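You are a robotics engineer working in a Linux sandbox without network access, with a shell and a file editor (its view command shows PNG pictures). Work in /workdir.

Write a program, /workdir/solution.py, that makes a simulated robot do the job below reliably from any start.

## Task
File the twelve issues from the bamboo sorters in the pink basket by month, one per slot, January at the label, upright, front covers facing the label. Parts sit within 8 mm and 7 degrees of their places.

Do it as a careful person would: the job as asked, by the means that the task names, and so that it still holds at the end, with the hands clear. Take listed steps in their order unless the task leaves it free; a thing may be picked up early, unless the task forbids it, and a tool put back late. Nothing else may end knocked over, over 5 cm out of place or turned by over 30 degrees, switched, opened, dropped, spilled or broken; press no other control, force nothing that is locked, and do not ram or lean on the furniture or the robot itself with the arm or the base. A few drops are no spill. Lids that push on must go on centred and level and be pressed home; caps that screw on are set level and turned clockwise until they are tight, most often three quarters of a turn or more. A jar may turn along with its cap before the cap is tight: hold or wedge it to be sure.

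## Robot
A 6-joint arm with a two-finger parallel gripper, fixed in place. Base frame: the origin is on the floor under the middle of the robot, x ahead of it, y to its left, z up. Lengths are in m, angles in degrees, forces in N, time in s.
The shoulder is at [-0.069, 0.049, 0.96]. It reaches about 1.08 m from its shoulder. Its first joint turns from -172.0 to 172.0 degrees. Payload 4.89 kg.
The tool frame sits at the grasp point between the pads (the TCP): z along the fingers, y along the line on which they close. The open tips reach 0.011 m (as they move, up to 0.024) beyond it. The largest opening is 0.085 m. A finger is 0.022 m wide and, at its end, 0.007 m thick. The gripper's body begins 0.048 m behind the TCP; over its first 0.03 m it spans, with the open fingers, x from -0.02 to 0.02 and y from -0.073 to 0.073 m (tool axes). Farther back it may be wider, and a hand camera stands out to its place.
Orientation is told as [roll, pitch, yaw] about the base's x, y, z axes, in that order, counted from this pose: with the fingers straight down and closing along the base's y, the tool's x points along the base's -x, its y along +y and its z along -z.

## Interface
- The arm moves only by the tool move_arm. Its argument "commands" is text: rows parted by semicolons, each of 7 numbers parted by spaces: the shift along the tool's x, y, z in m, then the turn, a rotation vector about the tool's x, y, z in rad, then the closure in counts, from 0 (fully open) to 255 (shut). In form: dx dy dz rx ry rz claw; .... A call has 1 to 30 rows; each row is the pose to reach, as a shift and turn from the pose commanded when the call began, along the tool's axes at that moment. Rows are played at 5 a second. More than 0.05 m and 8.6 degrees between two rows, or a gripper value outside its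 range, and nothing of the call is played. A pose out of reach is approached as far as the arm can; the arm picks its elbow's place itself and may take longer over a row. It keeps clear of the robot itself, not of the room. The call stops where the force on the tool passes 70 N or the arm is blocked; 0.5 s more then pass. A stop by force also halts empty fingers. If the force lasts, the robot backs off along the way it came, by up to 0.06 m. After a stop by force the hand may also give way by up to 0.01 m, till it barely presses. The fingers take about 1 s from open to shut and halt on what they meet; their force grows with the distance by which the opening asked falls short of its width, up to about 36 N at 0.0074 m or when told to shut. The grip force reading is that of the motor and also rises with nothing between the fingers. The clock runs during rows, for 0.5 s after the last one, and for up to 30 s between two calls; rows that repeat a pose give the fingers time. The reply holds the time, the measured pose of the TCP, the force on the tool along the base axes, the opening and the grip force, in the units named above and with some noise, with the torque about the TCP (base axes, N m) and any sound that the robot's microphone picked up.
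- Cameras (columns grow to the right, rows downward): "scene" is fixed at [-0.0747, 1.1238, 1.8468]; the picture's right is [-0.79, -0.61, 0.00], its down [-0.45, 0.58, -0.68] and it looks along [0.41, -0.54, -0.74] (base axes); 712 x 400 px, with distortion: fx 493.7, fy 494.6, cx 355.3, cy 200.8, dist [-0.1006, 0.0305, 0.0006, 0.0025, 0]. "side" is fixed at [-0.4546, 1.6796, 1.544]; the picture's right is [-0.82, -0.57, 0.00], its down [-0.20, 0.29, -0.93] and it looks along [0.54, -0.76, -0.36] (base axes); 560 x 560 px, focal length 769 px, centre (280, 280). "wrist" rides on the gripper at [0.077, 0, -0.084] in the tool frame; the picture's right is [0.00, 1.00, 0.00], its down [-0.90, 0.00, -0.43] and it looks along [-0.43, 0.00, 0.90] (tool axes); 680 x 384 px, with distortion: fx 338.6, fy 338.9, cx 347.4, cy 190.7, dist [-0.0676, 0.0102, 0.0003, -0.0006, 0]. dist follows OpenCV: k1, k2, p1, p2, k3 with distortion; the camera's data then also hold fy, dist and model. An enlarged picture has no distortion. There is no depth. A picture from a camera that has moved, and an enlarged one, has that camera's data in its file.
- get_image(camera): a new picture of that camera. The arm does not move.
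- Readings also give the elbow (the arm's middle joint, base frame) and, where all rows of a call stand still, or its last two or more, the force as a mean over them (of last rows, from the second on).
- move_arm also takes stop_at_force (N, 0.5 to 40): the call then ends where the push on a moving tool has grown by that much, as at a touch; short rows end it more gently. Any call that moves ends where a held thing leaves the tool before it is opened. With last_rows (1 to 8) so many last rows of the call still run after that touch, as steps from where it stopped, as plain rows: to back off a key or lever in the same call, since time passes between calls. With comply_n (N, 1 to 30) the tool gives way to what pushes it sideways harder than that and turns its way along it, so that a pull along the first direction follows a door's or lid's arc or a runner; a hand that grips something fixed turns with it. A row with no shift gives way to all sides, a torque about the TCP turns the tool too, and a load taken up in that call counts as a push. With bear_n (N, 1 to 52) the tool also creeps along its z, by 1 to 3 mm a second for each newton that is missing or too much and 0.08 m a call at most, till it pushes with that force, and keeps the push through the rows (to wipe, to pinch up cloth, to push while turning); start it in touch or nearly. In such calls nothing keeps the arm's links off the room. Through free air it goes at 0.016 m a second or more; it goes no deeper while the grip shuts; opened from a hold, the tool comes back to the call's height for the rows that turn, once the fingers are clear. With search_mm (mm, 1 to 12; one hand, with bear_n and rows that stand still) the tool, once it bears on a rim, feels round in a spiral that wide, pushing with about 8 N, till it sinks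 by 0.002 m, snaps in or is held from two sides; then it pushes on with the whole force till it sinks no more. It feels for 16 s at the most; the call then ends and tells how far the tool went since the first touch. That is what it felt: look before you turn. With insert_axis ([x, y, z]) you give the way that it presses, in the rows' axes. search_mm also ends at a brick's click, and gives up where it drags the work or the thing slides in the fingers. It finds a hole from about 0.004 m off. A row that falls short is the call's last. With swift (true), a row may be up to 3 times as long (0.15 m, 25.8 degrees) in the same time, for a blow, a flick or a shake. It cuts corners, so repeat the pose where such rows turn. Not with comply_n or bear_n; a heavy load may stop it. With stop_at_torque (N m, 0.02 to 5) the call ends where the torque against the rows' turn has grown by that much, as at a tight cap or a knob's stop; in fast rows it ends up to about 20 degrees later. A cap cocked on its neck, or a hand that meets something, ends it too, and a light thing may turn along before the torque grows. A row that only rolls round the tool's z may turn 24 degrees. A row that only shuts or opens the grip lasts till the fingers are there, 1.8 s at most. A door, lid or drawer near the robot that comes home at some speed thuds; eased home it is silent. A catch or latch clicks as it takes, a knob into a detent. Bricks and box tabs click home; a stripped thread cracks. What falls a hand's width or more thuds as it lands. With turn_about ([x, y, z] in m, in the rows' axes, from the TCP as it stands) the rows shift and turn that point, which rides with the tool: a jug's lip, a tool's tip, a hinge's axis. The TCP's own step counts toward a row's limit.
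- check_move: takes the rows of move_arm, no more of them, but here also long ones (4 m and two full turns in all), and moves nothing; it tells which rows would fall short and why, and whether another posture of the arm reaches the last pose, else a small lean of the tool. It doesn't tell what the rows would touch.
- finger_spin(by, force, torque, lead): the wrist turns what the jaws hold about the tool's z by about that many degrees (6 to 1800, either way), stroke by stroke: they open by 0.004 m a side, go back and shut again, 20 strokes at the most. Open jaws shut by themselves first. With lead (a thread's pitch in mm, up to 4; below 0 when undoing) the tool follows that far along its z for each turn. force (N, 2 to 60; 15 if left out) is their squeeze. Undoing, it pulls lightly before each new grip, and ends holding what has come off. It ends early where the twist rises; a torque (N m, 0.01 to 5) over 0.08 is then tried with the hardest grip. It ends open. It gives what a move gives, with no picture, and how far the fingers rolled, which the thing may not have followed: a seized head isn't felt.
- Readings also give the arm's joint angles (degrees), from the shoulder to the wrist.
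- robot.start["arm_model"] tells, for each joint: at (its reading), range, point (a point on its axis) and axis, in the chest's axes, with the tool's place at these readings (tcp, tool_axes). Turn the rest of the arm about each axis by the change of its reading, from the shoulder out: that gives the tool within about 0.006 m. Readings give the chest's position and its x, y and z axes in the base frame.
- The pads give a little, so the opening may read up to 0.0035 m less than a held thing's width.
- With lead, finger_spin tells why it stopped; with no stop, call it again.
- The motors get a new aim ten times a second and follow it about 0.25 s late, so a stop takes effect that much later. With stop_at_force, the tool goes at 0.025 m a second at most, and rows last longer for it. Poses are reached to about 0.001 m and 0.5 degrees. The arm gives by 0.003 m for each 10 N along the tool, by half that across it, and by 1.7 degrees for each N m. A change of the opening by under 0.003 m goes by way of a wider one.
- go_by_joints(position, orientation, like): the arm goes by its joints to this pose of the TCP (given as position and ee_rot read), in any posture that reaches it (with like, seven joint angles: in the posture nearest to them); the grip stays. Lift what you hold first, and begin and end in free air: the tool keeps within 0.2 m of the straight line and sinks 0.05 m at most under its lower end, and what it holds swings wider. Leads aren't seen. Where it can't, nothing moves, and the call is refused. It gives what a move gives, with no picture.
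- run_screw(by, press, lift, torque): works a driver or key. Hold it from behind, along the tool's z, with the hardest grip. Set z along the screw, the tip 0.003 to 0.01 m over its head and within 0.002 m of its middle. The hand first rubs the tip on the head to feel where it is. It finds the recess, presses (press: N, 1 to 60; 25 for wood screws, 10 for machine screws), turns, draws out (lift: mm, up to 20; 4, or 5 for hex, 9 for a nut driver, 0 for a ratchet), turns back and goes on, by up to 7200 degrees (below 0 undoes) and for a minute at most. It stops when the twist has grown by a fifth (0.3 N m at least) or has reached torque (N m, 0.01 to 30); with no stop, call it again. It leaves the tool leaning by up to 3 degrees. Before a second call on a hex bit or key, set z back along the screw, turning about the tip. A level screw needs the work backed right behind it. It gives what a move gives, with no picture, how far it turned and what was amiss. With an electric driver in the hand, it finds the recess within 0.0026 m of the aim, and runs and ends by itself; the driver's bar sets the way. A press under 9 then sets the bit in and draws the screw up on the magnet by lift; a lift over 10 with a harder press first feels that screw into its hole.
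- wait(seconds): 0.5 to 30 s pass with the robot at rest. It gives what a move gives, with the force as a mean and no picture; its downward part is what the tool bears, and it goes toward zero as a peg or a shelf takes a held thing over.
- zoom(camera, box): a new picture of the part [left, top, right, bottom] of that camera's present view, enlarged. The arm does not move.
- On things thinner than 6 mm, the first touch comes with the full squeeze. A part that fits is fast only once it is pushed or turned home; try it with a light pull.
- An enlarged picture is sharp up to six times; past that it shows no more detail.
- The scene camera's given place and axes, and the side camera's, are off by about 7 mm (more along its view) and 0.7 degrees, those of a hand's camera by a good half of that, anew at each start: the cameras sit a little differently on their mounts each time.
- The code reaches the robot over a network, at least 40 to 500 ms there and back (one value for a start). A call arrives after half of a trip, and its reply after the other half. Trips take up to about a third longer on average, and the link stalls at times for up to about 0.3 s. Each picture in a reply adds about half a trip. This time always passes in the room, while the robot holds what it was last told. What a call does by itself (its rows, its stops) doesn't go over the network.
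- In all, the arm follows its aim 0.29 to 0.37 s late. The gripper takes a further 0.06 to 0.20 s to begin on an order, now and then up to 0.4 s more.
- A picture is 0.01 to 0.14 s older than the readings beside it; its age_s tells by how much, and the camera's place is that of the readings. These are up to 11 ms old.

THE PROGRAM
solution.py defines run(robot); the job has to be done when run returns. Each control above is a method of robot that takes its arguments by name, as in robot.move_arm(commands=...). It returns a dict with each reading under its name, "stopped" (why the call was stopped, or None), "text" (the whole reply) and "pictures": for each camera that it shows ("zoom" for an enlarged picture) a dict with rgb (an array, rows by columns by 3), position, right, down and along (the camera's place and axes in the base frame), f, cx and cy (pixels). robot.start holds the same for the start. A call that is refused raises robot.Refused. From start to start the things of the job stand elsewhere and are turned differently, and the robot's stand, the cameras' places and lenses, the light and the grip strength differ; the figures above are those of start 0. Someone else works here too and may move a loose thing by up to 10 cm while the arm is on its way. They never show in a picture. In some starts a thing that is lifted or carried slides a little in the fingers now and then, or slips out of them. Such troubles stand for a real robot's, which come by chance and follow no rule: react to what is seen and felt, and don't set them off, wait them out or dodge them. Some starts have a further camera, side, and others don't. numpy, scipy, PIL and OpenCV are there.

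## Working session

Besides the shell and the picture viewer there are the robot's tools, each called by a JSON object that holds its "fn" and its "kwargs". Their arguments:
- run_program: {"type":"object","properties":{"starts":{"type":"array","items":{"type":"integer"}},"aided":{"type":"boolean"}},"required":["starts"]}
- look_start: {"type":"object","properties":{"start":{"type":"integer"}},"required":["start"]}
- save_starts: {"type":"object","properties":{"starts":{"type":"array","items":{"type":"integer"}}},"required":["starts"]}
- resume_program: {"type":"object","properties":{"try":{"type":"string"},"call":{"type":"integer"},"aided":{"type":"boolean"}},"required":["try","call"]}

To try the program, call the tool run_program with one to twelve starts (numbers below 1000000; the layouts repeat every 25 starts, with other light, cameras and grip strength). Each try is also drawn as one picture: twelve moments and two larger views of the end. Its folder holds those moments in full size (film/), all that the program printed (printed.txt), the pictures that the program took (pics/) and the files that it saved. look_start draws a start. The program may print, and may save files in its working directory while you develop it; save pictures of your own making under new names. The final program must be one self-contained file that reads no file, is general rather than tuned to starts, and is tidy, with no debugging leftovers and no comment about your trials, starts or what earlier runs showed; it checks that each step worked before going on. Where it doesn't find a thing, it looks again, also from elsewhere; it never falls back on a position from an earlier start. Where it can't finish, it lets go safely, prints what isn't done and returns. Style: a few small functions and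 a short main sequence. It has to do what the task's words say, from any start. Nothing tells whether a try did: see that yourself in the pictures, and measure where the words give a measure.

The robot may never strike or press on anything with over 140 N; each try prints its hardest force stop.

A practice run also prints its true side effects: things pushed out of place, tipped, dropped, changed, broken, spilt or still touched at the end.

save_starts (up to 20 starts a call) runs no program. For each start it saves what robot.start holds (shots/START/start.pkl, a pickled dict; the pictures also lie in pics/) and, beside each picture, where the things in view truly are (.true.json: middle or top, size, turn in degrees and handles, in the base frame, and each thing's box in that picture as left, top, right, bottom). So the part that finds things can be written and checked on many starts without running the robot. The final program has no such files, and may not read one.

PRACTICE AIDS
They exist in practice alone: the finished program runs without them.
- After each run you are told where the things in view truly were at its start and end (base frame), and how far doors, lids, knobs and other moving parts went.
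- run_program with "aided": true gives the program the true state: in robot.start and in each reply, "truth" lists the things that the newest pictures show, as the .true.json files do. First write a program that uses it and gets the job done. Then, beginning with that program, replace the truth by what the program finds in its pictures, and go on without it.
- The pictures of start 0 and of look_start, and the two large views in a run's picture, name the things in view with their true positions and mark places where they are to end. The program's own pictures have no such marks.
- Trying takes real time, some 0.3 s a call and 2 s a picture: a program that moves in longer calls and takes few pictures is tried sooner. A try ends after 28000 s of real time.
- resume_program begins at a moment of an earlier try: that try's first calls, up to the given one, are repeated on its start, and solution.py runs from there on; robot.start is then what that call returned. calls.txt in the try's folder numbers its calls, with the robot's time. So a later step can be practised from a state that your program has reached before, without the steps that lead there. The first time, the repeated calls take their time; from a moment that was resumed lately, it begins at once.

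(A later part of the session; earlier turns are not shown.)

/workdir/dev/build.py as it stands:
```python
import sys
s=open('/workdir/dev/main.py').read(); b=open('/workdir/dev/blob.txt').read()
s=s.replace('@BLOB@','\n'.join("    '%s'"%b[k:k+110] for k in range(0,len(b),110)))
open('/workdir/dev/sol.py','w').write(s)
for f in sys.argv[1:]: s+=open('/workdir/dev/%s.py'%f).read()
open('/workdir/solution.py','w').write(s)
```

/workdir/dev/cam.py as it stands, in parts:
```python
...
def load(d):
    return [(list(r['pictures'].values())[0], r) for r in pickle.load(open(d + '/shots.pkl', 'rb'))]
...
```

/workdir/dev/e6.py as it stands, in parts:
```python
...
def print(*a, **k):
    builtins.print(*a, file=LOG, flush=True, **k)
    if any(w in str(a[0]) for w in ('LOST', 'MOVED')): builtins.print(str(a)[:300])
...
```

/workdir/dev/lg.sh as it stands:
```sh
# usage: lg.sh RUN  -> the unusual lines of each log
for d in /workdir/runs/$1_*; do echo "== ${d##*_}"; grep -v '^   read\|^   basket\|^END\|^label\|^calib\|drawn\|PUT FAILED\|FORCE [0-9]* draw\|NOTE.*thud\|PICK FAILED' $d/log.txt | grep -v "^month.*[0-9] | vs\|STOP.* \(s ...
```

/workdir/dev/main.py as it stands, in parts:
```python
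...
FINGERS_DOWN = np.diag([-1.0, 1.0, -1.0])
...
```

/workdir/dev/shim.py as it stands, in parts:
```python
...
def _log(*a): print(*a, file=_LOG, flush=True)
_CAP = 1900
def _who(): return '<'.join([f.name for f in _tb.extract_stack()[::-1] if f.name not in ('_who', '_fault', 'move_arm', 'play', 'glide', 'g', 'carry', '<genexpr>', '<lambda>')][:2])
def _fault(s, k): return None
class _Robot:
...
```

{"fn": "run_program", "kwargs": {"starts": [75,76,77,79,81,83,84,85], "aided": true}}

```text
start 75: the program ran to its end; ended at 562 s after 226 calls; force stops 0; side effects: none; picture: runs/012_start75/film.png
truly, at the start (base frame, m): slotted basket middle [0.552, 0.54, 0.769], turned -42.0 degrees; monthly issue middle [0.234, 0.66, 0.87], turned -41.0 degrees; monthly issue middle [0.258, 0.683, 0.87], turned -41.0 degrees; monthly issue middle [0.281, 0.709, 0.87], turned 139.0 degrees; monthly issue middle [0.301, 0.736, 0.87], turned 139.0 degrees; monthly issue middle [0.328, 0.758, 0.87], turned -41.0 degrees; monthly issue middle [0.348, 0.786, 0.87], turned -41.0 degrees; monthly issue middle [0.628, 0.243, 0.87], turned -49.0 degrees; monthly issue middle [0.654, 0.265, 0.87], turned -49.0 degrees; monthly issue middle [0.684, 0.283, 0.87], turned 131.0 degrees; monthly issue middle [0.709, 0.306, 0.87], turned -49.0 degrees; monthly issue middle [0.735, 0.328, 0.87], turned -49.0 degrees; monthly issue middle [0.759, 0.352, 0.87], turned -49.0 degrees; bamboo sorter middle [0.692, 0.294, 0.757], turned -49.0 degrees
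truly, at the end (base frame, m): slotted basket middle [0.552, 0.54, 0.769], turned -42.0 degrees; monthly issue middle [0.234, 0.66, 0.87], turned -41.0 degrees; monthly issue middle [0.258, 0.683, 0.87], turned -41.0 degrees; monthly issue middle [0.618, 0.613, 0.867], turned -42.0 degrees; monthly issue middle [0.301, 0.736, 0.87], turned 139.0 degrees; monthly issue middle [0.599, 0.513, 0.899], turned -47.0 degrees; monthly issue middle [0.348, 0.786, 0.87], turned -41.0 degrees; monthly issue middle [0.604, 0.597, 0.867], turned -42.0 degrees; monthly issue middle [0.654, 0.265, 0.87], turned -49.0 degrees; monthly issue middle [0.684, 0.283, 0.87], turned 131.0 degrees; monthly issue middle [0.632, 0.628, 0.866], turned -42.0 degrees; monthly issue middle [0.735, 0.328, 0.87], turned -49.0 degrees; monthly issue middle [0.76, 0.354, 0.869], turned -49.0 degrees
truly, parts that move: front half of issue eighteen turns from 0 (shut) to 178 (open) degrees: -0 at the start, -0 to -0 on the way, -0 at the end
Not filed: January, February, March, April, May, June, July, August, September

start 76: the program ran to its end; ended at 1001 s after 441 calls; force stops 0; side effects: none; picture: runs/012_start76/film.png
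truly, at the start (base frame, m): slotted basket middle [0.598, 0.541, 0.769], turned -48.0 degrees; monthly issue middle [0.312, 0.653, 0.87], turned -40.0 degrees; monthly issue middle [0.337, 0.677, 0.87], turned -40.0 degrees; monthly issue middle [0.358, 0.703, 0.87], turned 140.0 degrees; monthly issue middle [0.378, 0.731, 0.87], turned 140.0 degrees; monthly issue middle [0.405, 0.753, 0.87], turned -40.0 degrees; monthly issue middle [0.424, 0.781, 0.87], turned -40.0 degrees; monthly issue middle [0.72, 0.252, 0.87], turned -36.0 degrees; monthly issue middle [0.74, 0.279, 0.87], turned -36.0 degrees; monthly issue middle [0.764, 0.303, 0.87], turned 144.0 degrees; monthly issue middle [0.784, 0.331, 0.87], turned -36.0 degrees; monthly issue middle [0.804, 0.359, 0.87], turned -36.0 degrees; monthly issue middle [0.821, 0.388, 0.87], turned -36.0 degrees; bamboo sorter middle [0.77, 0.316, 0.757], turned -36.0 degrees
truly, at the end (base frame, m): slotted basket middle [0.595, 0.535, 0.769], turned -48.0 degrees; monthly issue middle [0.605, 0.545, 0.866], turned -48.0 degrees; monthly issue middle [0.526, 0.474, 0.867], turned -49.0 degrees; monthly issue middle [0.667, 0.6, 0.867], turned -48.0 degrees; monthly issue middle [0.557, 0.503, 0.867], turned -49.0 degrees; monthly issue middle [0.638, 0.571, 0.866], turned -48.0 degrees; monthly issue middle [0.574, 0.516, 0.866], turned -48.0 degrees; monthly issue middle [0.655, 0.584, 0.866], turned -48.0 degrees; monthly issue middle [0.74, 0.279, 0.87], turned -36.0 degrees; monthly issue middle [0.59, 0.53, 0.866], turned -48.0 degrees; monthly issue middle [0.685, 0.612, 0.867], turned -49.0 degrees; monthly issue middle [0.54, 0.485, 0.866], turned -49.0 degrees; monthly issue middle [0.622, 0.558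, 0.866], turned -48.0 degrees; bamboo sorter middle [0.372, 0.718, 0.757], turned -40.0 degrees; bamboo sorter middle [0.77, 0.316, 0.757], turned -36.0 degrees
truly, parts that move: front half of issue eighteen turns from 0 (shut) to 178 (open) degrees: -0 at the start, -0 to -0 on the way, -0 at the end; parcel scale tare button slides from 0 (shut) to 2 (open) mm: -0 at the start, -0 to -0 on the way, -0 at the end

start 77: the program ran to its end; ended at 1004 s after 427 calls; force stops 0; side effects: issue jan is still touched; picture: runs/012_start77/film.png
truly, at the start (base frame, m): slotted basket middle [0.54, 0.514, 0.769], turned -46.0 degrees; monthly issue middle [0.256, 0.636, 0.87], turned -50.0 degrees; monthly issue middle [0.284, 0.655, 0.87], turned -50.0 degrees; monthly issue middle [0.31, 0.677, 0.87], turned 130.0 degrees; monthly issue middle [0.334, 0.702, 0.87], turned 130.0 degrees; monthly issue middle [0.363, 0.719, 0.87], turned -50.0 degrees; monthly issue middle [0.387, 0.743, 0.87], turned -50.0 degrees; monthly issue middle [0.674, 0.219, 0.87], turned -43.0 degrees; monthly issue middle [0.697, 0.244, 0.87], turned -43.0 degrees; monthly issue middle [0.724, 0.265, 0.87], turned 137.0 degrees; monthly issue middle [0.747, 0.29, 0.87], turned -43.0 degrees; monthly issue middle [0.77, 0.315, 0.87], turned -43.0 degrees; monthly issue middle [0.791, 0.342, 0.87], turned -43.0 degrees
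truly, at the end (base frame, m): slotted basket middle [0.54, 0.514, 0.769], turned -46.0 degrees; monthly issue middle [0.551, 0.522, 0.866], turned -46.0 degrees; monthly issue middle [0.472, 0.446, 0.866], turned -46.0 degrees; monthly issue middle [0.61, 0.582, 0.866], turned -46.0 degrees; monthly issue middle [0.505, 0.478, 0.867], turned -46.0 degrees; monthly issue middle [0.579, 0.553, 0.867], turned -46.0 degrees; monthly issue middle [0.522, 0.492, 0.866], turned -46.0 degrees; monthly issue middle [0.594, 0.568, 0.866], turned -46.0 degrees; monthly issue middle [0.457, 0.432, 0.977], turned -46.0 degrees; monthly issue middle [0.534, 0.509, 0.866], turned -46.0 degrees; monthly issue middle [0.621, 0.596, 0.866], turned -46.0 degrees; monthly issue middle [0.49, 0.463, 0.867], turned -46.0 degrees; monthly issue middle [0.565, 0.537, 0.866], turned -46.0 degrees
truly, parts that move: parcel scale tare button slides from 0 (shut) to 2 (open) mm: -0 at the start, -0 to -0 on the way, -0 at the end; front half of issue eighteen turns from 0 (shut) to 178 (open) degrees: -0 at the start, -0 to -0 on the way, -0 at the end

start 79: the program ran to its end; ended at 1006 s after 464 calls; force stops 0; side effects: none; picture: runs/012_start79/film.png
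truly, at the start (base frame, m): slotted basket middle [0.664, 0.527, 0.769], turned -46.0 degrees; monthly issue middle [0.349, 0.615, 0.87], turned -45.0 degrees; monthly issue middle [0.375, 0.637, 0.87], turned -45.0 degrees; monthly issue middle [0.399, 0.661, 0.87], turned 135.0 degrees; monthly issue middle [0.421, 0.687, 0.87], turned 135.0 degrees; monthly issue middle [0.45, 0.706, 0.87], turned -45.0 degrees; monthly issue middle [0.472, 0.733, 0.87], turned -45.0 degrees; monthly issue middle [0.761, 0.209, 0.87], turned -35.0 degrees; monthly issue middle [0.781, 0.237, 0.87], turned -35.0 degrees; monthly issue middle [0.805, 0.261, 0.87], turned 145.0 degrees; monthly issue middle [0.825, 0.289, 0.87], turned -35.0 degrees; monthly issue middle [0.844, 0.317, 0.87], turned -35.0 degrees; monthly issue middle [0.861, 0.347, 0.87], turned -35.0 degrees
truly, at the end (base frame, m): slotted basket middle [0.662, 0.524, 0.769], turned -45.0 degrees; monthly issue middle [0.672, 0.533, 0.866], turned -45.0 degrees; monthly issue middle [0.596, 0.459, 0.867], turned -45.0 degrees; monthly issue middle [0.731, 0.594, 0.866], turned -45.0 degrees; monthly issue middle [0.627, 0.49, 0.866], turned -45.0 degrees; monthly issue middle [0.703, 0.562, 0.867], turned -45.0 degrees; monthly issue middle [0.642, 0.505, 0.866], turned -45.0 degrees; monthly issue middle [0.716, 0.578, 0.867], turned -45.0 degrees; monthly issue middle [0.781, 0.237, 0.87], turned -35.0 degrees; monthly issue middle [0.658, 0.518, 0.866], turned -45.0 degrees; monthly issue middle [0.745, 0.609, 0.866], turned -45.0 degrees; monthly issue middle [0.612, 0.474, 0.866], turned -45.0 degrees; monthly issue middle [0.685, 0.55, 0.866], turned -45.0 degrees; bamboo sorter middle [0.811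, 0.274, 0.757], turned -35.0 degrees; parcel scale tare button middle [1.062, 0.323, 0.743], slid to -0.0 (shut 0.0, open 0.002)
truly, parts that move: parcel scale tare button slides from 0 (shut) to 2 (open) mm: -0 at the start, -0 to -0 on the way, -0 at the end; front half of issue eighteen turns from 0 (shut) to 178 (open) degrees: -0 at the start, -0 to -0 on the way, -0 at the end

start 81: the program ran to its end; ended at 447 s after 210 calls; force stops 0; side effects: none; picture: runs/012_start81/film.png
truly, at the start (base frame, m): slotted basket middle [0.583, 0.526, 0.769], turned -48.0 degrees; monthly issue middle [0.309, 0.655, 0.87], turned -36.0 degrees; monthly issue middle [0.331, 0.681, 0.87], turned -36.0 degrees; monthly issue middle [0.351, 0.709, 0.87], turned 144.0 degrees; monthly issue middle [0.369, 0.738, 0.87], turned 144.0 degrees; monthly issue middle [0.393, 0.762, 0.87], turned -36.0 degrees; monthly issue middle [0.411, 0.792, 0.87], turned -36.0 degrees; monthly issue middle [0.692, 0.246, 0.87], turned -45.0 degrees; monthly issue middle [0.716, 0.27, 0.87], turned -45.0 degrees; monthly issue middle [0.744, 0.29, 0.87], turned 135.0 degrees; monthly issue middle [0.768, 0.314, 0.87], turned -45.0 degrees; monthly issue middle [0.792, 0.338, 0.87], turned -45.0 degrees; monthly issue middle [0.814, 0.364, 0.87], turned -45.0 degrees; bamboo sorter middle [0.752, 0.301, 0.757], turned -45.0 degrees
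truly, at the end (base frame, m): slotted basket middle [0.591, 0.534, 0.769], turned -48.0 degrees; monthly issue middle [0.309, 0.655, 0.87], turned -36.0 degrees; monthly issue middle [0.331, 0.681, 0.87], turned -36.0 degrees; monthly issue middle [0.572, 0.508, 0.866], turned -48.0 degrees; monthly issue middle [0.369, 0.738, 0.87], turned 144.0 degrees; monthly issue middle [0.393, 0.762, 0.87], turned -36.0 degrees; monthly issue middle [0.411, 0.792, 0.87], turned -36.0 degrees; monthly issue middle [0.692, 0.246, 0.87], turned -45.0 degrees; monthly issue middle [0.716, 0.27, 0.87], turned -45.0 degrees; monthly issue middle [0.744, 0.29, 0.87], turned 135.0 degrees; monthly issue middle [0.665, 0.598, 0.866], turned -48.0 degrees; monthly issue middle [0.792, 0.338, 0.87], turned -45.0 degrees; monthly issue middle [0.814, 0.364, 0.87], turned -45.0 degrees
truly, parts that move: parcel scale tare button slides from 0 (shut) to 2 (open) mm: -0 at the start, -0 to -0 on the way, -0 at the end; front half of issue eighteen turns from 0 (shut) to 178 (open) degrees: -0 at the start, -0 to -0 on the way, -0 at the end
Not filed: January, February, March, April, May, June, July, August, September, October, November

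start 83: the program ran to its end; ended at 980 s after 436 calls; force stops 0; side effects: none; picture: runs/012_start83/film.png
truly, at the start (base frame, m): slotted basket middle [0.57, 0.599, 0.769], turned -43.0 degrees; monthly issue middle [0.278, 0.686, 0.87], turned -45.0 degrees; monthly issue middle [0.304, 0.708, 0.87], turned -45.0 degrees; monthly issue middle [0.328, 0.732, 0.87], turned 135.0 degrees; monthly issue middle [0.35, 0.758, 0.87], turned 135.0 degrees; monthly issue middle [0.379, 0.778, 0.87], turned -45.0 degrees; monthly issue middle [0.401, 0.804, 0.87], turned -45.0 degrees; monthly issue middle [0.663, 0.318, 0.87], turned -65.0 degrees; monthly issue middle [0.694, 0.333, 0.87], turned -65.0 degrees; monthly issue middle [0.728, 0.342, 0.87], turned 115.0 degrees; monthly issue middle [0.758, 0.356, 0.87], turned -65.0 degrees; monthly issue middle [0.789, 0.371, 0.87], turned -65.0 degrees; monthly issue middle [0.818, 0.388, 0.87], turned -65.0 degrees
truly, at the end (base frame, m): slotted basket middle [0.567, 0.595, 0.769], turned -44.0 degrees; monthly issue middle [0.573, 0.603, 0.866], turned -44.0 degrees; monthly issue middle [0.501, 0.527, 0.866], turned -44.0 degrees; monthly issue middle [0.632, 0.668, 0.867], turned -44.0 degrees; monthly issue middle [0.53, 0.558, 0.866], turned -44.0 degrees; monthly issue middle [0.605, 0.637, 0.866], turned -44.0 degrees; monthly issue middle [0.547, 0.574, 0.867], turned -44.0 degrees; monthly issue middle [0.623, 0.648, 0.866], turned -44.0 degrees; monthly issue middle [0.489, 0.514, 0.866], turned -44.0 degrees; monthly issue middle [0.562, 0.59, 0.866], turned -44.0 degrees; monthly issue middle [0.652, 0.678, 0.867], turned -44.0 degrees; monthly issue middle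 [0.519, 0.544, 0.866], turned -44.0 degrees; monthly issue middle [0.592, 0.619, 0.867], turned -44.0 degrees
truly, parts that move: front half of issue eighteen turns from 0 (shut) to 178 (open) degrees: -0 at the start, -0 to -0 on the way, -0 at the end; parcel scale tare button slides from 0 (shut) to 2 (open) mm: -0 at the start, -0 to -0 on the way, -0 at the end
All twelve are filed.

start 84: the program ran to its end; ended at 1001 s after 491 calls; force stops 0; side effects: none; picture: runs/012_start84/film.png
truly, at the start (base frame, m): slotted basket middle [0.609, 0.499, 0.769], turned -47.0 degrees; monthly issue middle [0.349, 0.615, 0.87], turned -45.0 degrees; monthly issue middle [0.375, 0.637, 0.87], turned -45.0 degrees; monthly issue middle [0.399, 0.661, 0.87], turned 135.0 degrees; monthly issue middle [0.421, 0.687, 0.87], turned 135.0 degrees; monthly issue middle [0.449, 0.707, 0.87], turned -45.0 degrees; monthly issue middle [0.471, 0.733, 0.87], turned -45.0 degrees; monthly issue middle [0.733, 0.236, 0.87], turned -49.0 degrees; monthly issue middle [0.759, 0.258, 0.87], turned -49.0 degrees; monthly issue middle [0.788, 0.276, 0.87], turned 131.0 degrees; monthly issue middle [0.814, 0.298, 0.87], turned -49.0 degrees; monthly issue middle [0.84, 0.32, 0.87], turned -49.0 degrees; monthly issue middle [0.864, 0.345, 0.87], turned -49.0 degrees
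truly, at the end (base frame, m): slotted basket middle [0.609, 0.499, 0.769], turned -47.0 degrees; monthly issue middle [0.62, 0.508, 0.866], turned -47.0 degrees; monthly issue middle [0.375, 0.637, 0.87], turned -45.0 degrees; monthly issue middle [0.68, 0.567, 0.866], turned -47.0 degrees; monthly issue middle [0.421, 0.687, 0.87], turned 135.0 degrees; monthly issue middle [0.649, 0.537, 0.866], turned -47.0 degrees; monthly issue middle [0.57, 0.468, 0.867], turned -47.0 degrees; monthly issue middle [0.663, 0.553, 0.867], turned -47.0 degrees; monthly issue middle [0.759, 0.258, 0.87], turned -49.0 degrees; monthly issue middle [0.601, 0.491, 0.866], turned -47.0 degrees; monthly issue middle [0.693, 0.582, 0.867], turned -47.0 degrees; monthly issue middle [0.84, 0.32, 0.87], turned -49.0 degrees; monthly issue middle [0.635, 0.522, 0.867], turned -47.0 degrees; bamboo sorter middle [0.413, 0.675, 0.757], turned -45.0 degrees; bamboo sorter middle [0.797, 0.287, 0.757], turned -49.0 degrees
truly, parts that move: front half of issue eighteen turns from 0 (shut) to 178 (open) degrees: -0 at the start, -0 to -0 on the way, -0 at the end

start 85: the program ran to its end; ended at 901 s after 440 calls; force stops 0; side effects: none; picture: runs/012_start85/film.png
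truly, at the start (base frame, m): slotted basket middle [0.545, 0.577, 0.769], turned -37.0 degrees; monthly issue middle [0.228, 0.662, 0.87], turned -45.0 degrees; monthly issue middle [0.254, 0.684, 0.87], turned -45.0 degrees; monthly issue middle [0.278, 0.708, 0.87], turned 135.0 degrees; monthly issue middle [0.3, 0.734, 0.87], turned 135.0 degrees; monthly issue middle [0.328, 0.754, 0.87], turned -45.0 degrees; monthly issue middle [0.35, 0.78, 0.87], turned -45.0 degrees; monthly issue middle [0.648, 0.258, 0.87], turned -43.0 degrees; monthly issue middle [0.671, 0.283, 0.87], turned -43.0 degrees; monthly issue middle [0.698, 0.304, 0.87], turned 137.0 degrees; monthly issue middle [0.721, 0.329, 0.87], turned -43.0 degrees; monthly issue middle [0.744, 0.354, 0.87], turned -43.0 degrees; monthly issue middle [0.765, 0.381, 0.87], turned -43.0 degrees; bamboo sorter middle [0.292, 0.723, 0.757], turned -45.0 degrees
truly, at the end (base frame, m): slotted basket middle [0.543, 0.574, 0.769], turned -37.0 degrees; monthly issue middle [0.228, 0.662, 0.87], turned -45.0 degrees; monthly issue middle [0.254, 0.684, 0.87], turned -45.0 degrees; monthly issue middle [0.602, 0.651, 0.867], turned -37.0 degrees; monthly issue middle [0.3, 0.734, 0.87], turned 135.0 degrees; monthly issue middle [0.577, 0.617, 0.867], turned -37.0 degrees; monthly issue middle [0.35, 0.78, 0.87], turned -45.0 degrees; monthly issue middle [0.59, 0.635, 0.866], turned -37.0 degrees; monthly issue middle [0.671, 0.283, 0.87], turned -43.0 degrees; monthly issue middle [0.698, 0.304, 0.87], turned 137.0 degrees; monthly issue middle [0.619, 0.666, 0.866], turned -37.0 degrees; monthly issue middle [0.744, 0.354, 0.87], turned -43.0 degrees; monthly issue middle [0.564, 0.598, 0.866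], turned -37.0 degrees; bamboo sorter middle [0.292, 0.723, 0.757], turned -45.0 degrees; bamboo sorter middle [0.705, 0.316, 0.757], turned -43.0 degrees
truly, parts that move: parcel scale tare button slides from 0 (shut) to 2 (open) mm: -0 at the start, -0 to -0 on the way, -0 at the end; front half of issue eighteen turns from 0 (shut) to 178 (open) degrees: -0 at the start, -0 to -0 on the way, -0 at the end
Not filed: January, February, March, April, May, June, July, August
```

```bash
cd /workdir && bash dev/lg.sh 012 | awk '/^== (75|81|85)/{p=1} /^== (76|77|79|83|84)/{p=0} p' | head -120; echo; grep -c "FAKE level" runs/012_*/log.txt; grep -c SLIP runs/012_*/log.txt
```

```text
runs/012_start75/log.txt:4
runs/012_start76/log.txt:5
runs/012_start77/log.txt:2
runs/012_start79/log.txt:7
runs/012_start81/log.txt:3
runs/012_start83/log.txt:4
runs/012_start84/log.txt:14
runs/012_start85/log.txt:10
runs/012_start75/log.txt:0
runs/012_start76/log.txt:0
runs/012_start77/log.txt:2
runs/012_start79/log.txt:0
runs/012_start81/log.txt:0
runs/012_start83/log.txt:0
runs/012_start84/log.txt:0
runs/012_start85/log.txt:1
```

```bash
cd /workdir && cat > dev/lg.py <<'EOF'
import sys,glob,re
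for d in sorted(glob.glob('/workdir/runs/%s_*'%sys.argv[1]),key=lambda d:int(d.split('start')[1])):
    n=d.split('start')[1]
    if len(sys.argv)>2 and n not in sys.argv[2].split(','): continue
    print('==',n); show=False
    for l in open(d+'/log.txt'):
        l=l.strip()
        if re.match(r'read|basket|END|label|calib|drawn|PUT F|PICK F|FORCE \d+ draw|NOTE.*thud',l): continue
        if re.search(r'STOP.* (seat|lower)<.*FORCE.*, (1\.0[01]\d*|1\.0|0\.99\d*)\]',l): continue
        odd=not l.startswith('month') or 'OFF' in l
        if odd or show: print(' ',re.sub(r"\| vs.*|'name': 'monthly issue', |'size': [^]]*\], ",'',l)[:150])
        show=odd and not l.startswith('month')
EOF
python3 dev/lg.py 012 75,81,85
```

```text
== 75
  STOP 47 109.9 skim<put_in_slot FAKE level 34/36 [0.625, 0.6207, 1.0882] [0.2, -0.5, -0.1] 0.0002
  month 12 t122 f 0.74 IN u -13.3 v -13.9 yaw -0.5 OFF 
  STOP 89 210.5 skim<put_in_slot FAKE level 2/32 [0.6176, 0.61, 1.0894] [-0.7, -0.1, -0.1] 0.0
  month 11 t237 f 0.80 IN u -126.2 v 3.7 yaw 0.0 OFF 
  STOP 137 325.7 skim<put_in_slot FAKE level 8/32 [0.6017, 0.5962, 1.0878] [0.2, 0.8, -0.1] 0.0
  month 10 t354 f 0.77 IN u -105.3 v -2.0 yaw 0.0 OFF 
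  STOP 185 440.3 skim<put_in_slot FAKE level 15/22 [0.5879, 0.5802, 1.0879] [0.2, -0.2, -0.3] 0.0
  MISSING 9 [{'centre': [0.599, 0.513, 0.899], 'yaw': -47.0, 'tilt': 29, 'foot_top_z': [0.729, 1.069]}]
== 81
  STOP 46 100.7 skim<put_in_slot FAKE level 7/39 [0.658, 0.5977, 1.0875] [0.1, 0.2, -0.3] 0.0
  month 12 t129 f 0.77 IN u -139.2 v 3.3 yaw -0.5 OFF 
  STOP 67 149.2 skim<put_in_slot FAKE level 18/32 [0.6554, 0.5938, 1.0888] [-0.1, -0.3, -0.3] 0.0055
  STOP 71 155.1 lower<seat row 2: FORCE [0.6582, 0.5956, 1.0958] [-0.4, 0.0, -2.4] 0.0051
  STOP 75 159.8 lower<seat row 2: FORCE [0.6586, 0.5961, 1.0954] [0.3, 0.7, -1.0] 0.0051
  STOP 79 167.0 lower<seat row 5: FORCE [0.6595, 0.5972, 1.0324] [-3.4, -1.8, -3.3] 0.0051
  STOP 81 169.1 seat<put_in_slot row 1: FORCE [0.6677, 0.6042, 1.0317] [-4.3, -2.6, -2.5] 0.0051
  month 12 t180 f 0.80 IN u -3.1 v 1.2 yaw -0.5 ok 
  STOP 108 229.4 skim<put_in_slot FAKE level 6/35 [0.6545, 0.5925, 1.0894] [-0.6, -0.3, -0.5] 0.0002
  month 11 t254 f 0.74 IN u -120.9 v 3.3 yaw -0.5 OFF 
  STOP 138 291.1 lower<seat row 2: FORCE [0.6548, 0.5944, 1.0667] [-0.5, 0.1, -0.3] 0.0048
  STOP 142 297.4 lower<seat row 3: FORCE [0.6567, 0.5958, 1.0667] [-1.5, -0.2, 1.5] 0.005
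  STOP 150 311.3 lower<seat row 3: FORCE [0.658, 0.5952, 1.0667] [-0.9, -0.4, 1.5] 0.0053
  STOP 154 319.2 lower<seat row 4: FORCE [0.6507, 0.5892, 1.0669] [1.0, 0.1, -0.8] 0.0054
  month 11 t348 f 0.83 IN u -126.4 v 5.3 yaw -0.4 OFF 
  STOP 182 387.3 lower<seat row 2: FORCE [0.6558, 0.5939, 1.0653] [-2.1, -0.2, 0.6] 0.0054
  STOP 186 393.3 lower<seat row 4: FORCE [0.6546, 0.5965, 1.0651] [-0.9, -0.3, 0.3] 0.0054
  STOP 190 400.4 lower<seat row 4: FORCE [0.6533, 0.5919, 1.0653] [-1.8, 1.2, -0.4] 0.0047
  STOP 194 406.5 lower<seat row 3: FORCE [0.6586, 0.5954, 1.0653] [-0.5, -0.7, 0.3] 0.0052
  STOP 198 413.8 lower<seat row 4: FORCE [0.6509, 0.5926, 1.0655] [-0.3, 0.1, 0.7] 0.0051
  month 11 t443 f 0.81 IN u -126.3 v 7.0 yaw -0.9 OFF 
== 85
  STOP 59 127.9 skim<put_in_slot FAKE level 0/40 [0.5985, 0.6492, 1.0884] [-0.2, -0.4, 0.4] 0.0
  month 12 t156 f 0.75 IN u -167.1 v 12.0 yaw 0.0 OFF 
  STOP 80 176.1 skim<put_in_slot FAKE level 31/40 [0.5955, 0.6504, 1.087] [0.5, 0.3, -0.2] 0.0003
  month 12 t188 f 0.70 IN u -33.1 v 11.4 yaw 0.0 OFF 
  STOP 94 201.8 lift<skim FAKE lift 1 [0.5942, 0.6246, 1.089] [-0.3, 0.7, 0.7] 0.0
  month 12 t214 f 0.72 IN u -33.8 v 11.8 yaw -0.5 OFF 
  STOP 109 229.8 skim<put_in_slot FAKE level 6/7 [0.5965, 0.6489, 1.089] [-1.0, -0.5, 0.4] 0.0053
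  month 12 t247 f 0.73 IN u 9.2 v 3.9 yaw -0.5 ok 
  STOP 151 326.5 skim<put_in_slot FAKE level 23/36 [0.5945, 0.6438, 1.0878] [-0.5, 0.3, 0.0] 0.0001
  month 11 t338 f 0.74 IN u -62.2 v 11.1 yaw -0.5 OFF 
  STOP 193 420.0 skim<put_in_slot FAKE level 28/33 [0.5884, 0.6327, 1.0895] [-1.2, -0.1, -0.1] 0.0
  month 10 t432 f 0.69 IN u -21.1 v 11.7 yaw -0.5 OFF 
  STOP 207 446.7 lift<skim FAKE lift 2 [0.5854, 0.6088, 1.0899] [0.6, -0.5, 0.2] 0.0
  month 10 t458 f 0.74 IN u -12.8 v 11.4 yaw 0.0 OFF 
  STOP 276 594.1 skim<put_in_slot FAKE level 14/22 [0.5612, 0.6009, 1.089] [-1.0, -0.4, -0.5] 0.0
  month 8 t605 f 0.75 IN u -41.8 v -13.5 yaw -0.5 OFF 
  STOP 290 619.1 lift<skim FAKE lift 1 [0.5236, 0.5755, 1.0895] [-0.3, -0.5, 0.3] 0.0001
  month 8 t631 f 0.81 IN u -41.0 v -13.5 yaw -1.0 OFF 
  STOP 303 644.5 lift<skim row 5: SLIP [0.5258, 0.5751, 1.0886] [-0.1, -0.2, 0.3] 0.0
  month 8 t654 f 0.82 IN u -41.6 v -12.7 yaw -0.5 OFF 
  STOP 318 671.0 skim<put_in_slot FAKE level 8/11 [0.5609, 0.5997, 1.0892] [-0.6, 0.3, -0.3] 0.0
  month 8 t683 f 0.72 IN u -20.1 v 1.4 yaw -0.5 OFF 
  STOP 332 697.1 lift<skim FAKE lift 2 [0.5511, 0.583, 1.0896] [-0.2, -0.2, -0.6] 0.0
  month 8 t709 f 0.67 IN u -26.2 v 2.2 yaw -0.5 OFF 
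  STOP 346 724.3 lift<skim FAKE lift 4 [0.5463, 0.5773, 1.0906] [0.2, -0.4, 0.3] 0.0
  month 8 t737 f 0.69 IN u -27.2 v 8.4 yaw -0.5 OFF 
  STOP 361 753.2 skim<put_in_slot FAKE level 4/8 [0.5609, 0.5994, 1.0889] [-0.7, 0.3, 0.2] 0.0
  month 8 t766 f 0.71 IN u -19.8 v -9.4 yaw -0.5 OFF 
  STOP 375 781.7 lift<skim FAKE lift 2 [0.541, 0.5929, 1.0875] [-0.3, -0.4, 1.6] 0.0
  month 8 t793 f 0.67 IN u -28.0 v -7.7 yaw -0.5 OFF 
  STOP 389 807.1 lift<skim FAKE lift 4 [0.5383, 0.5835, 1.0888] [0.2, 0.6, 0.2] 0.0
  month 8 t819 f 0.76 IN u -25.8 v -1.7 yaw -0.5 OFF 
  STOP 404 834.8 skim<put_in_slot FAKE level 3/7 [0.5597, 0.5991, 1.0894] [-0.1, -0.4, -0.5] 0.0004
  month 8 t847 f 0.70 IN u -19.9 v 4.7 yaw -0.5 OFF 
  STOP 419 862.9 skim<put_in_slot FAKE level 2/6 [0.5629, 0.6011, 1.09] [-0.4, -0.9, -0.3] 0.0001
  month 8 t874 f 0.73 IN u -12.8 v -2.4 yaw -0.5 OFF 
```

```bash
cd /workdir && cat > dev/t13.py <<'EOF'
import sys,glob; sys.path.insert(0,'dev')
from cam import load
import numpy as np
for d in sorted(glob.glob('runs/%s_*'%sys.argv[1])):
    last={}; out=[]
    for p,r in load(d):
        for t in r.get('truth',[]):
            if t['name']=='monthly issue': continue
            key=t['name']+(str(t['centre'][1]>t['centre'][0]) if 'sorter' in t['name'] else '')
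            c=np.array(t['centre'])
            if key in last and np.linalg.norm(c-last[key])>0.004: out.append('%s@%s %s'%(key[:9],r['tag'],((c-last[key])[:2]*1000).round().astype(int)))
            last[key]=c
    print(d[5:],out)
EOF
python3 dev/t13.py 011; python3 dev/t13.py 012; grep -n "drawn\|month" runs/011_start51/log.txt | head -4 | cut -c1-100
```

```text
011_start50 []
011_start51 ['slotted b@28 [ 2 30]', 'slotted b@40 [-33 -31]', 'slotted b@126 [16 14]']
011_start52 []
011_start53 []
011_start54 ['slotted b@30 [-43 -46]', 'slotted b@220 [43 42]']
011_start55 []
011_start56 []
011_start57 []
011_start58 ['slotted b@29 [34 44]', 'slotted b@41 [-71 -77]']
011_start59 []
011_start60 ['slotted b@30 [ -9 -11]', 'slotted b@130 [6 8]']
011_start61 []
012_start75 []
012_start76 ['slotted b@30 [-17 -18]', 'slotted b@99 [14 12]']
012_start77 []
012_start79 ['slotted b@30 [-45 -46]', 'slotted b@139 [43 43]']
012_start81 ['slotted b@86 [8 8]']
012_start83 ['slotted b@30 [-32 -35]', 'slotted b@105 [29 31]']
012_start84 []
012_start85 ['slotted b@31 [-10 -12]', 'slotted b@132 [7 9]']
8:   drawn 0.0235 wanted 0.0244
13:month 12 t133 f 0.71 | vs centre u 3.2 v -0.7 yaw -0.2 z 0.870
19:month 12 t180 f 0.76 IN u -172.3 v 10.8 yaw -0.5 OFF | vs centre u -3.0 v -1.2 yaw -1.1 z 0.867
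25:month 12 t223 f 0.74 IN u -165.9 v -0.9 yaw 0.0 OFF | vs centre u 0.6 v -1.1 yaw -0.6 z 0.866
```

```bash
cd /workdir && python3 dev/lg.py 012 76,77,79,83,84 | grep -v "FAKE\|OFF" | head -50; grep -h " ok " runs/012_*/log.txt | awk '{print $8}' | sort -n | awk '{printf "%s ", $1}'
```

```text
== 76
  TIME CAP
== 77
  STOP 59 143.7 grasp<file_issue row 2: FORCE [0.3019, 0.6727, 1.0307] [-0.1, -0.3, 0.8] 0.0142
  month 11 t150 b 0.91 
  month 7 t513 f 0.85 IN u -0.5 v 1.6 yaw -0.5 ok 
  STOP 222 534.5 lift<bring_over row 12: SLIP [0.7279, 0.2686, 1.1805] [-0.8, -0.9, 0.3] 0.0001
  month 6 t547 b 0.85 
  sidestep 0.0025 nudge 0.000
  STOP 277 655.2 lift<bring_over row 7: SLIP [0.383, 0.7422, 1.0994] [0.6, 1.4, -1.9] 0.0002
  month 5 t667 f 0.82 
  STOP 411 963.4 grasp<file_issue row 1: FORCE [0.6999, 0.2486, 1.0298] [0.6, 0.1, -0.3] 0.0092
  month 1 t969 f 0.62 
  TIME CAP
== 79
  STOP 89 202.3 lower<seat row 2: FORCE [0.6823, 0.5437, 1.0942] [-0.4, -1.1, 0.7] 0.0048
  STOP 93 209.8 lower<seat row 6: FORCE [0.6858, 0.5453, 1.0225] [0.3, -0.8, 0.1] 0.0049
  STOP 95 211.9 seat<put_in_slot row 2: FORCE [0.688, 0.5505, 1.0224] [-0.3, 0.4, 1.6] 0.0049
  month 11 t219 f 0.84 IN u 7.7 v -0.6 yaw 0.0 ok 
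  TIME CAP
== 83
  month 8 t440 f 0.82 IN u 6.5 v -0.0 yaw -0.5 ok 
== 84
  sidestep -0.0045 nudge 0.000
  month 8 t544 f 0.84 IN u 0.6 v 1.0 yaw 0.0 ok 
  TIME CAP
-3.1 -1.3 -1.2 -1.1 -0.9 -0.9 -0.7 -0.6 -0.6 -0.5 -0.5 -0.5 -0.4 -0.3 -0.2 -0.2 -0.2 -0.0 -0.0 0.1 0.3 0.3 0.5 0.6 0.6 0.6 0.7 0.8 0.8 2.2 2.2 2.8 4.6 5.0 5.0 5.0 5.0 5.2 5.2 5.4 5.5 5.8 6.0 6.5 7.0 7.0 7.1 7.1 7.2 7.2 7.2 7.4 7.7 8.0 8.0 8.0 8.2 8.5 9.2 
```

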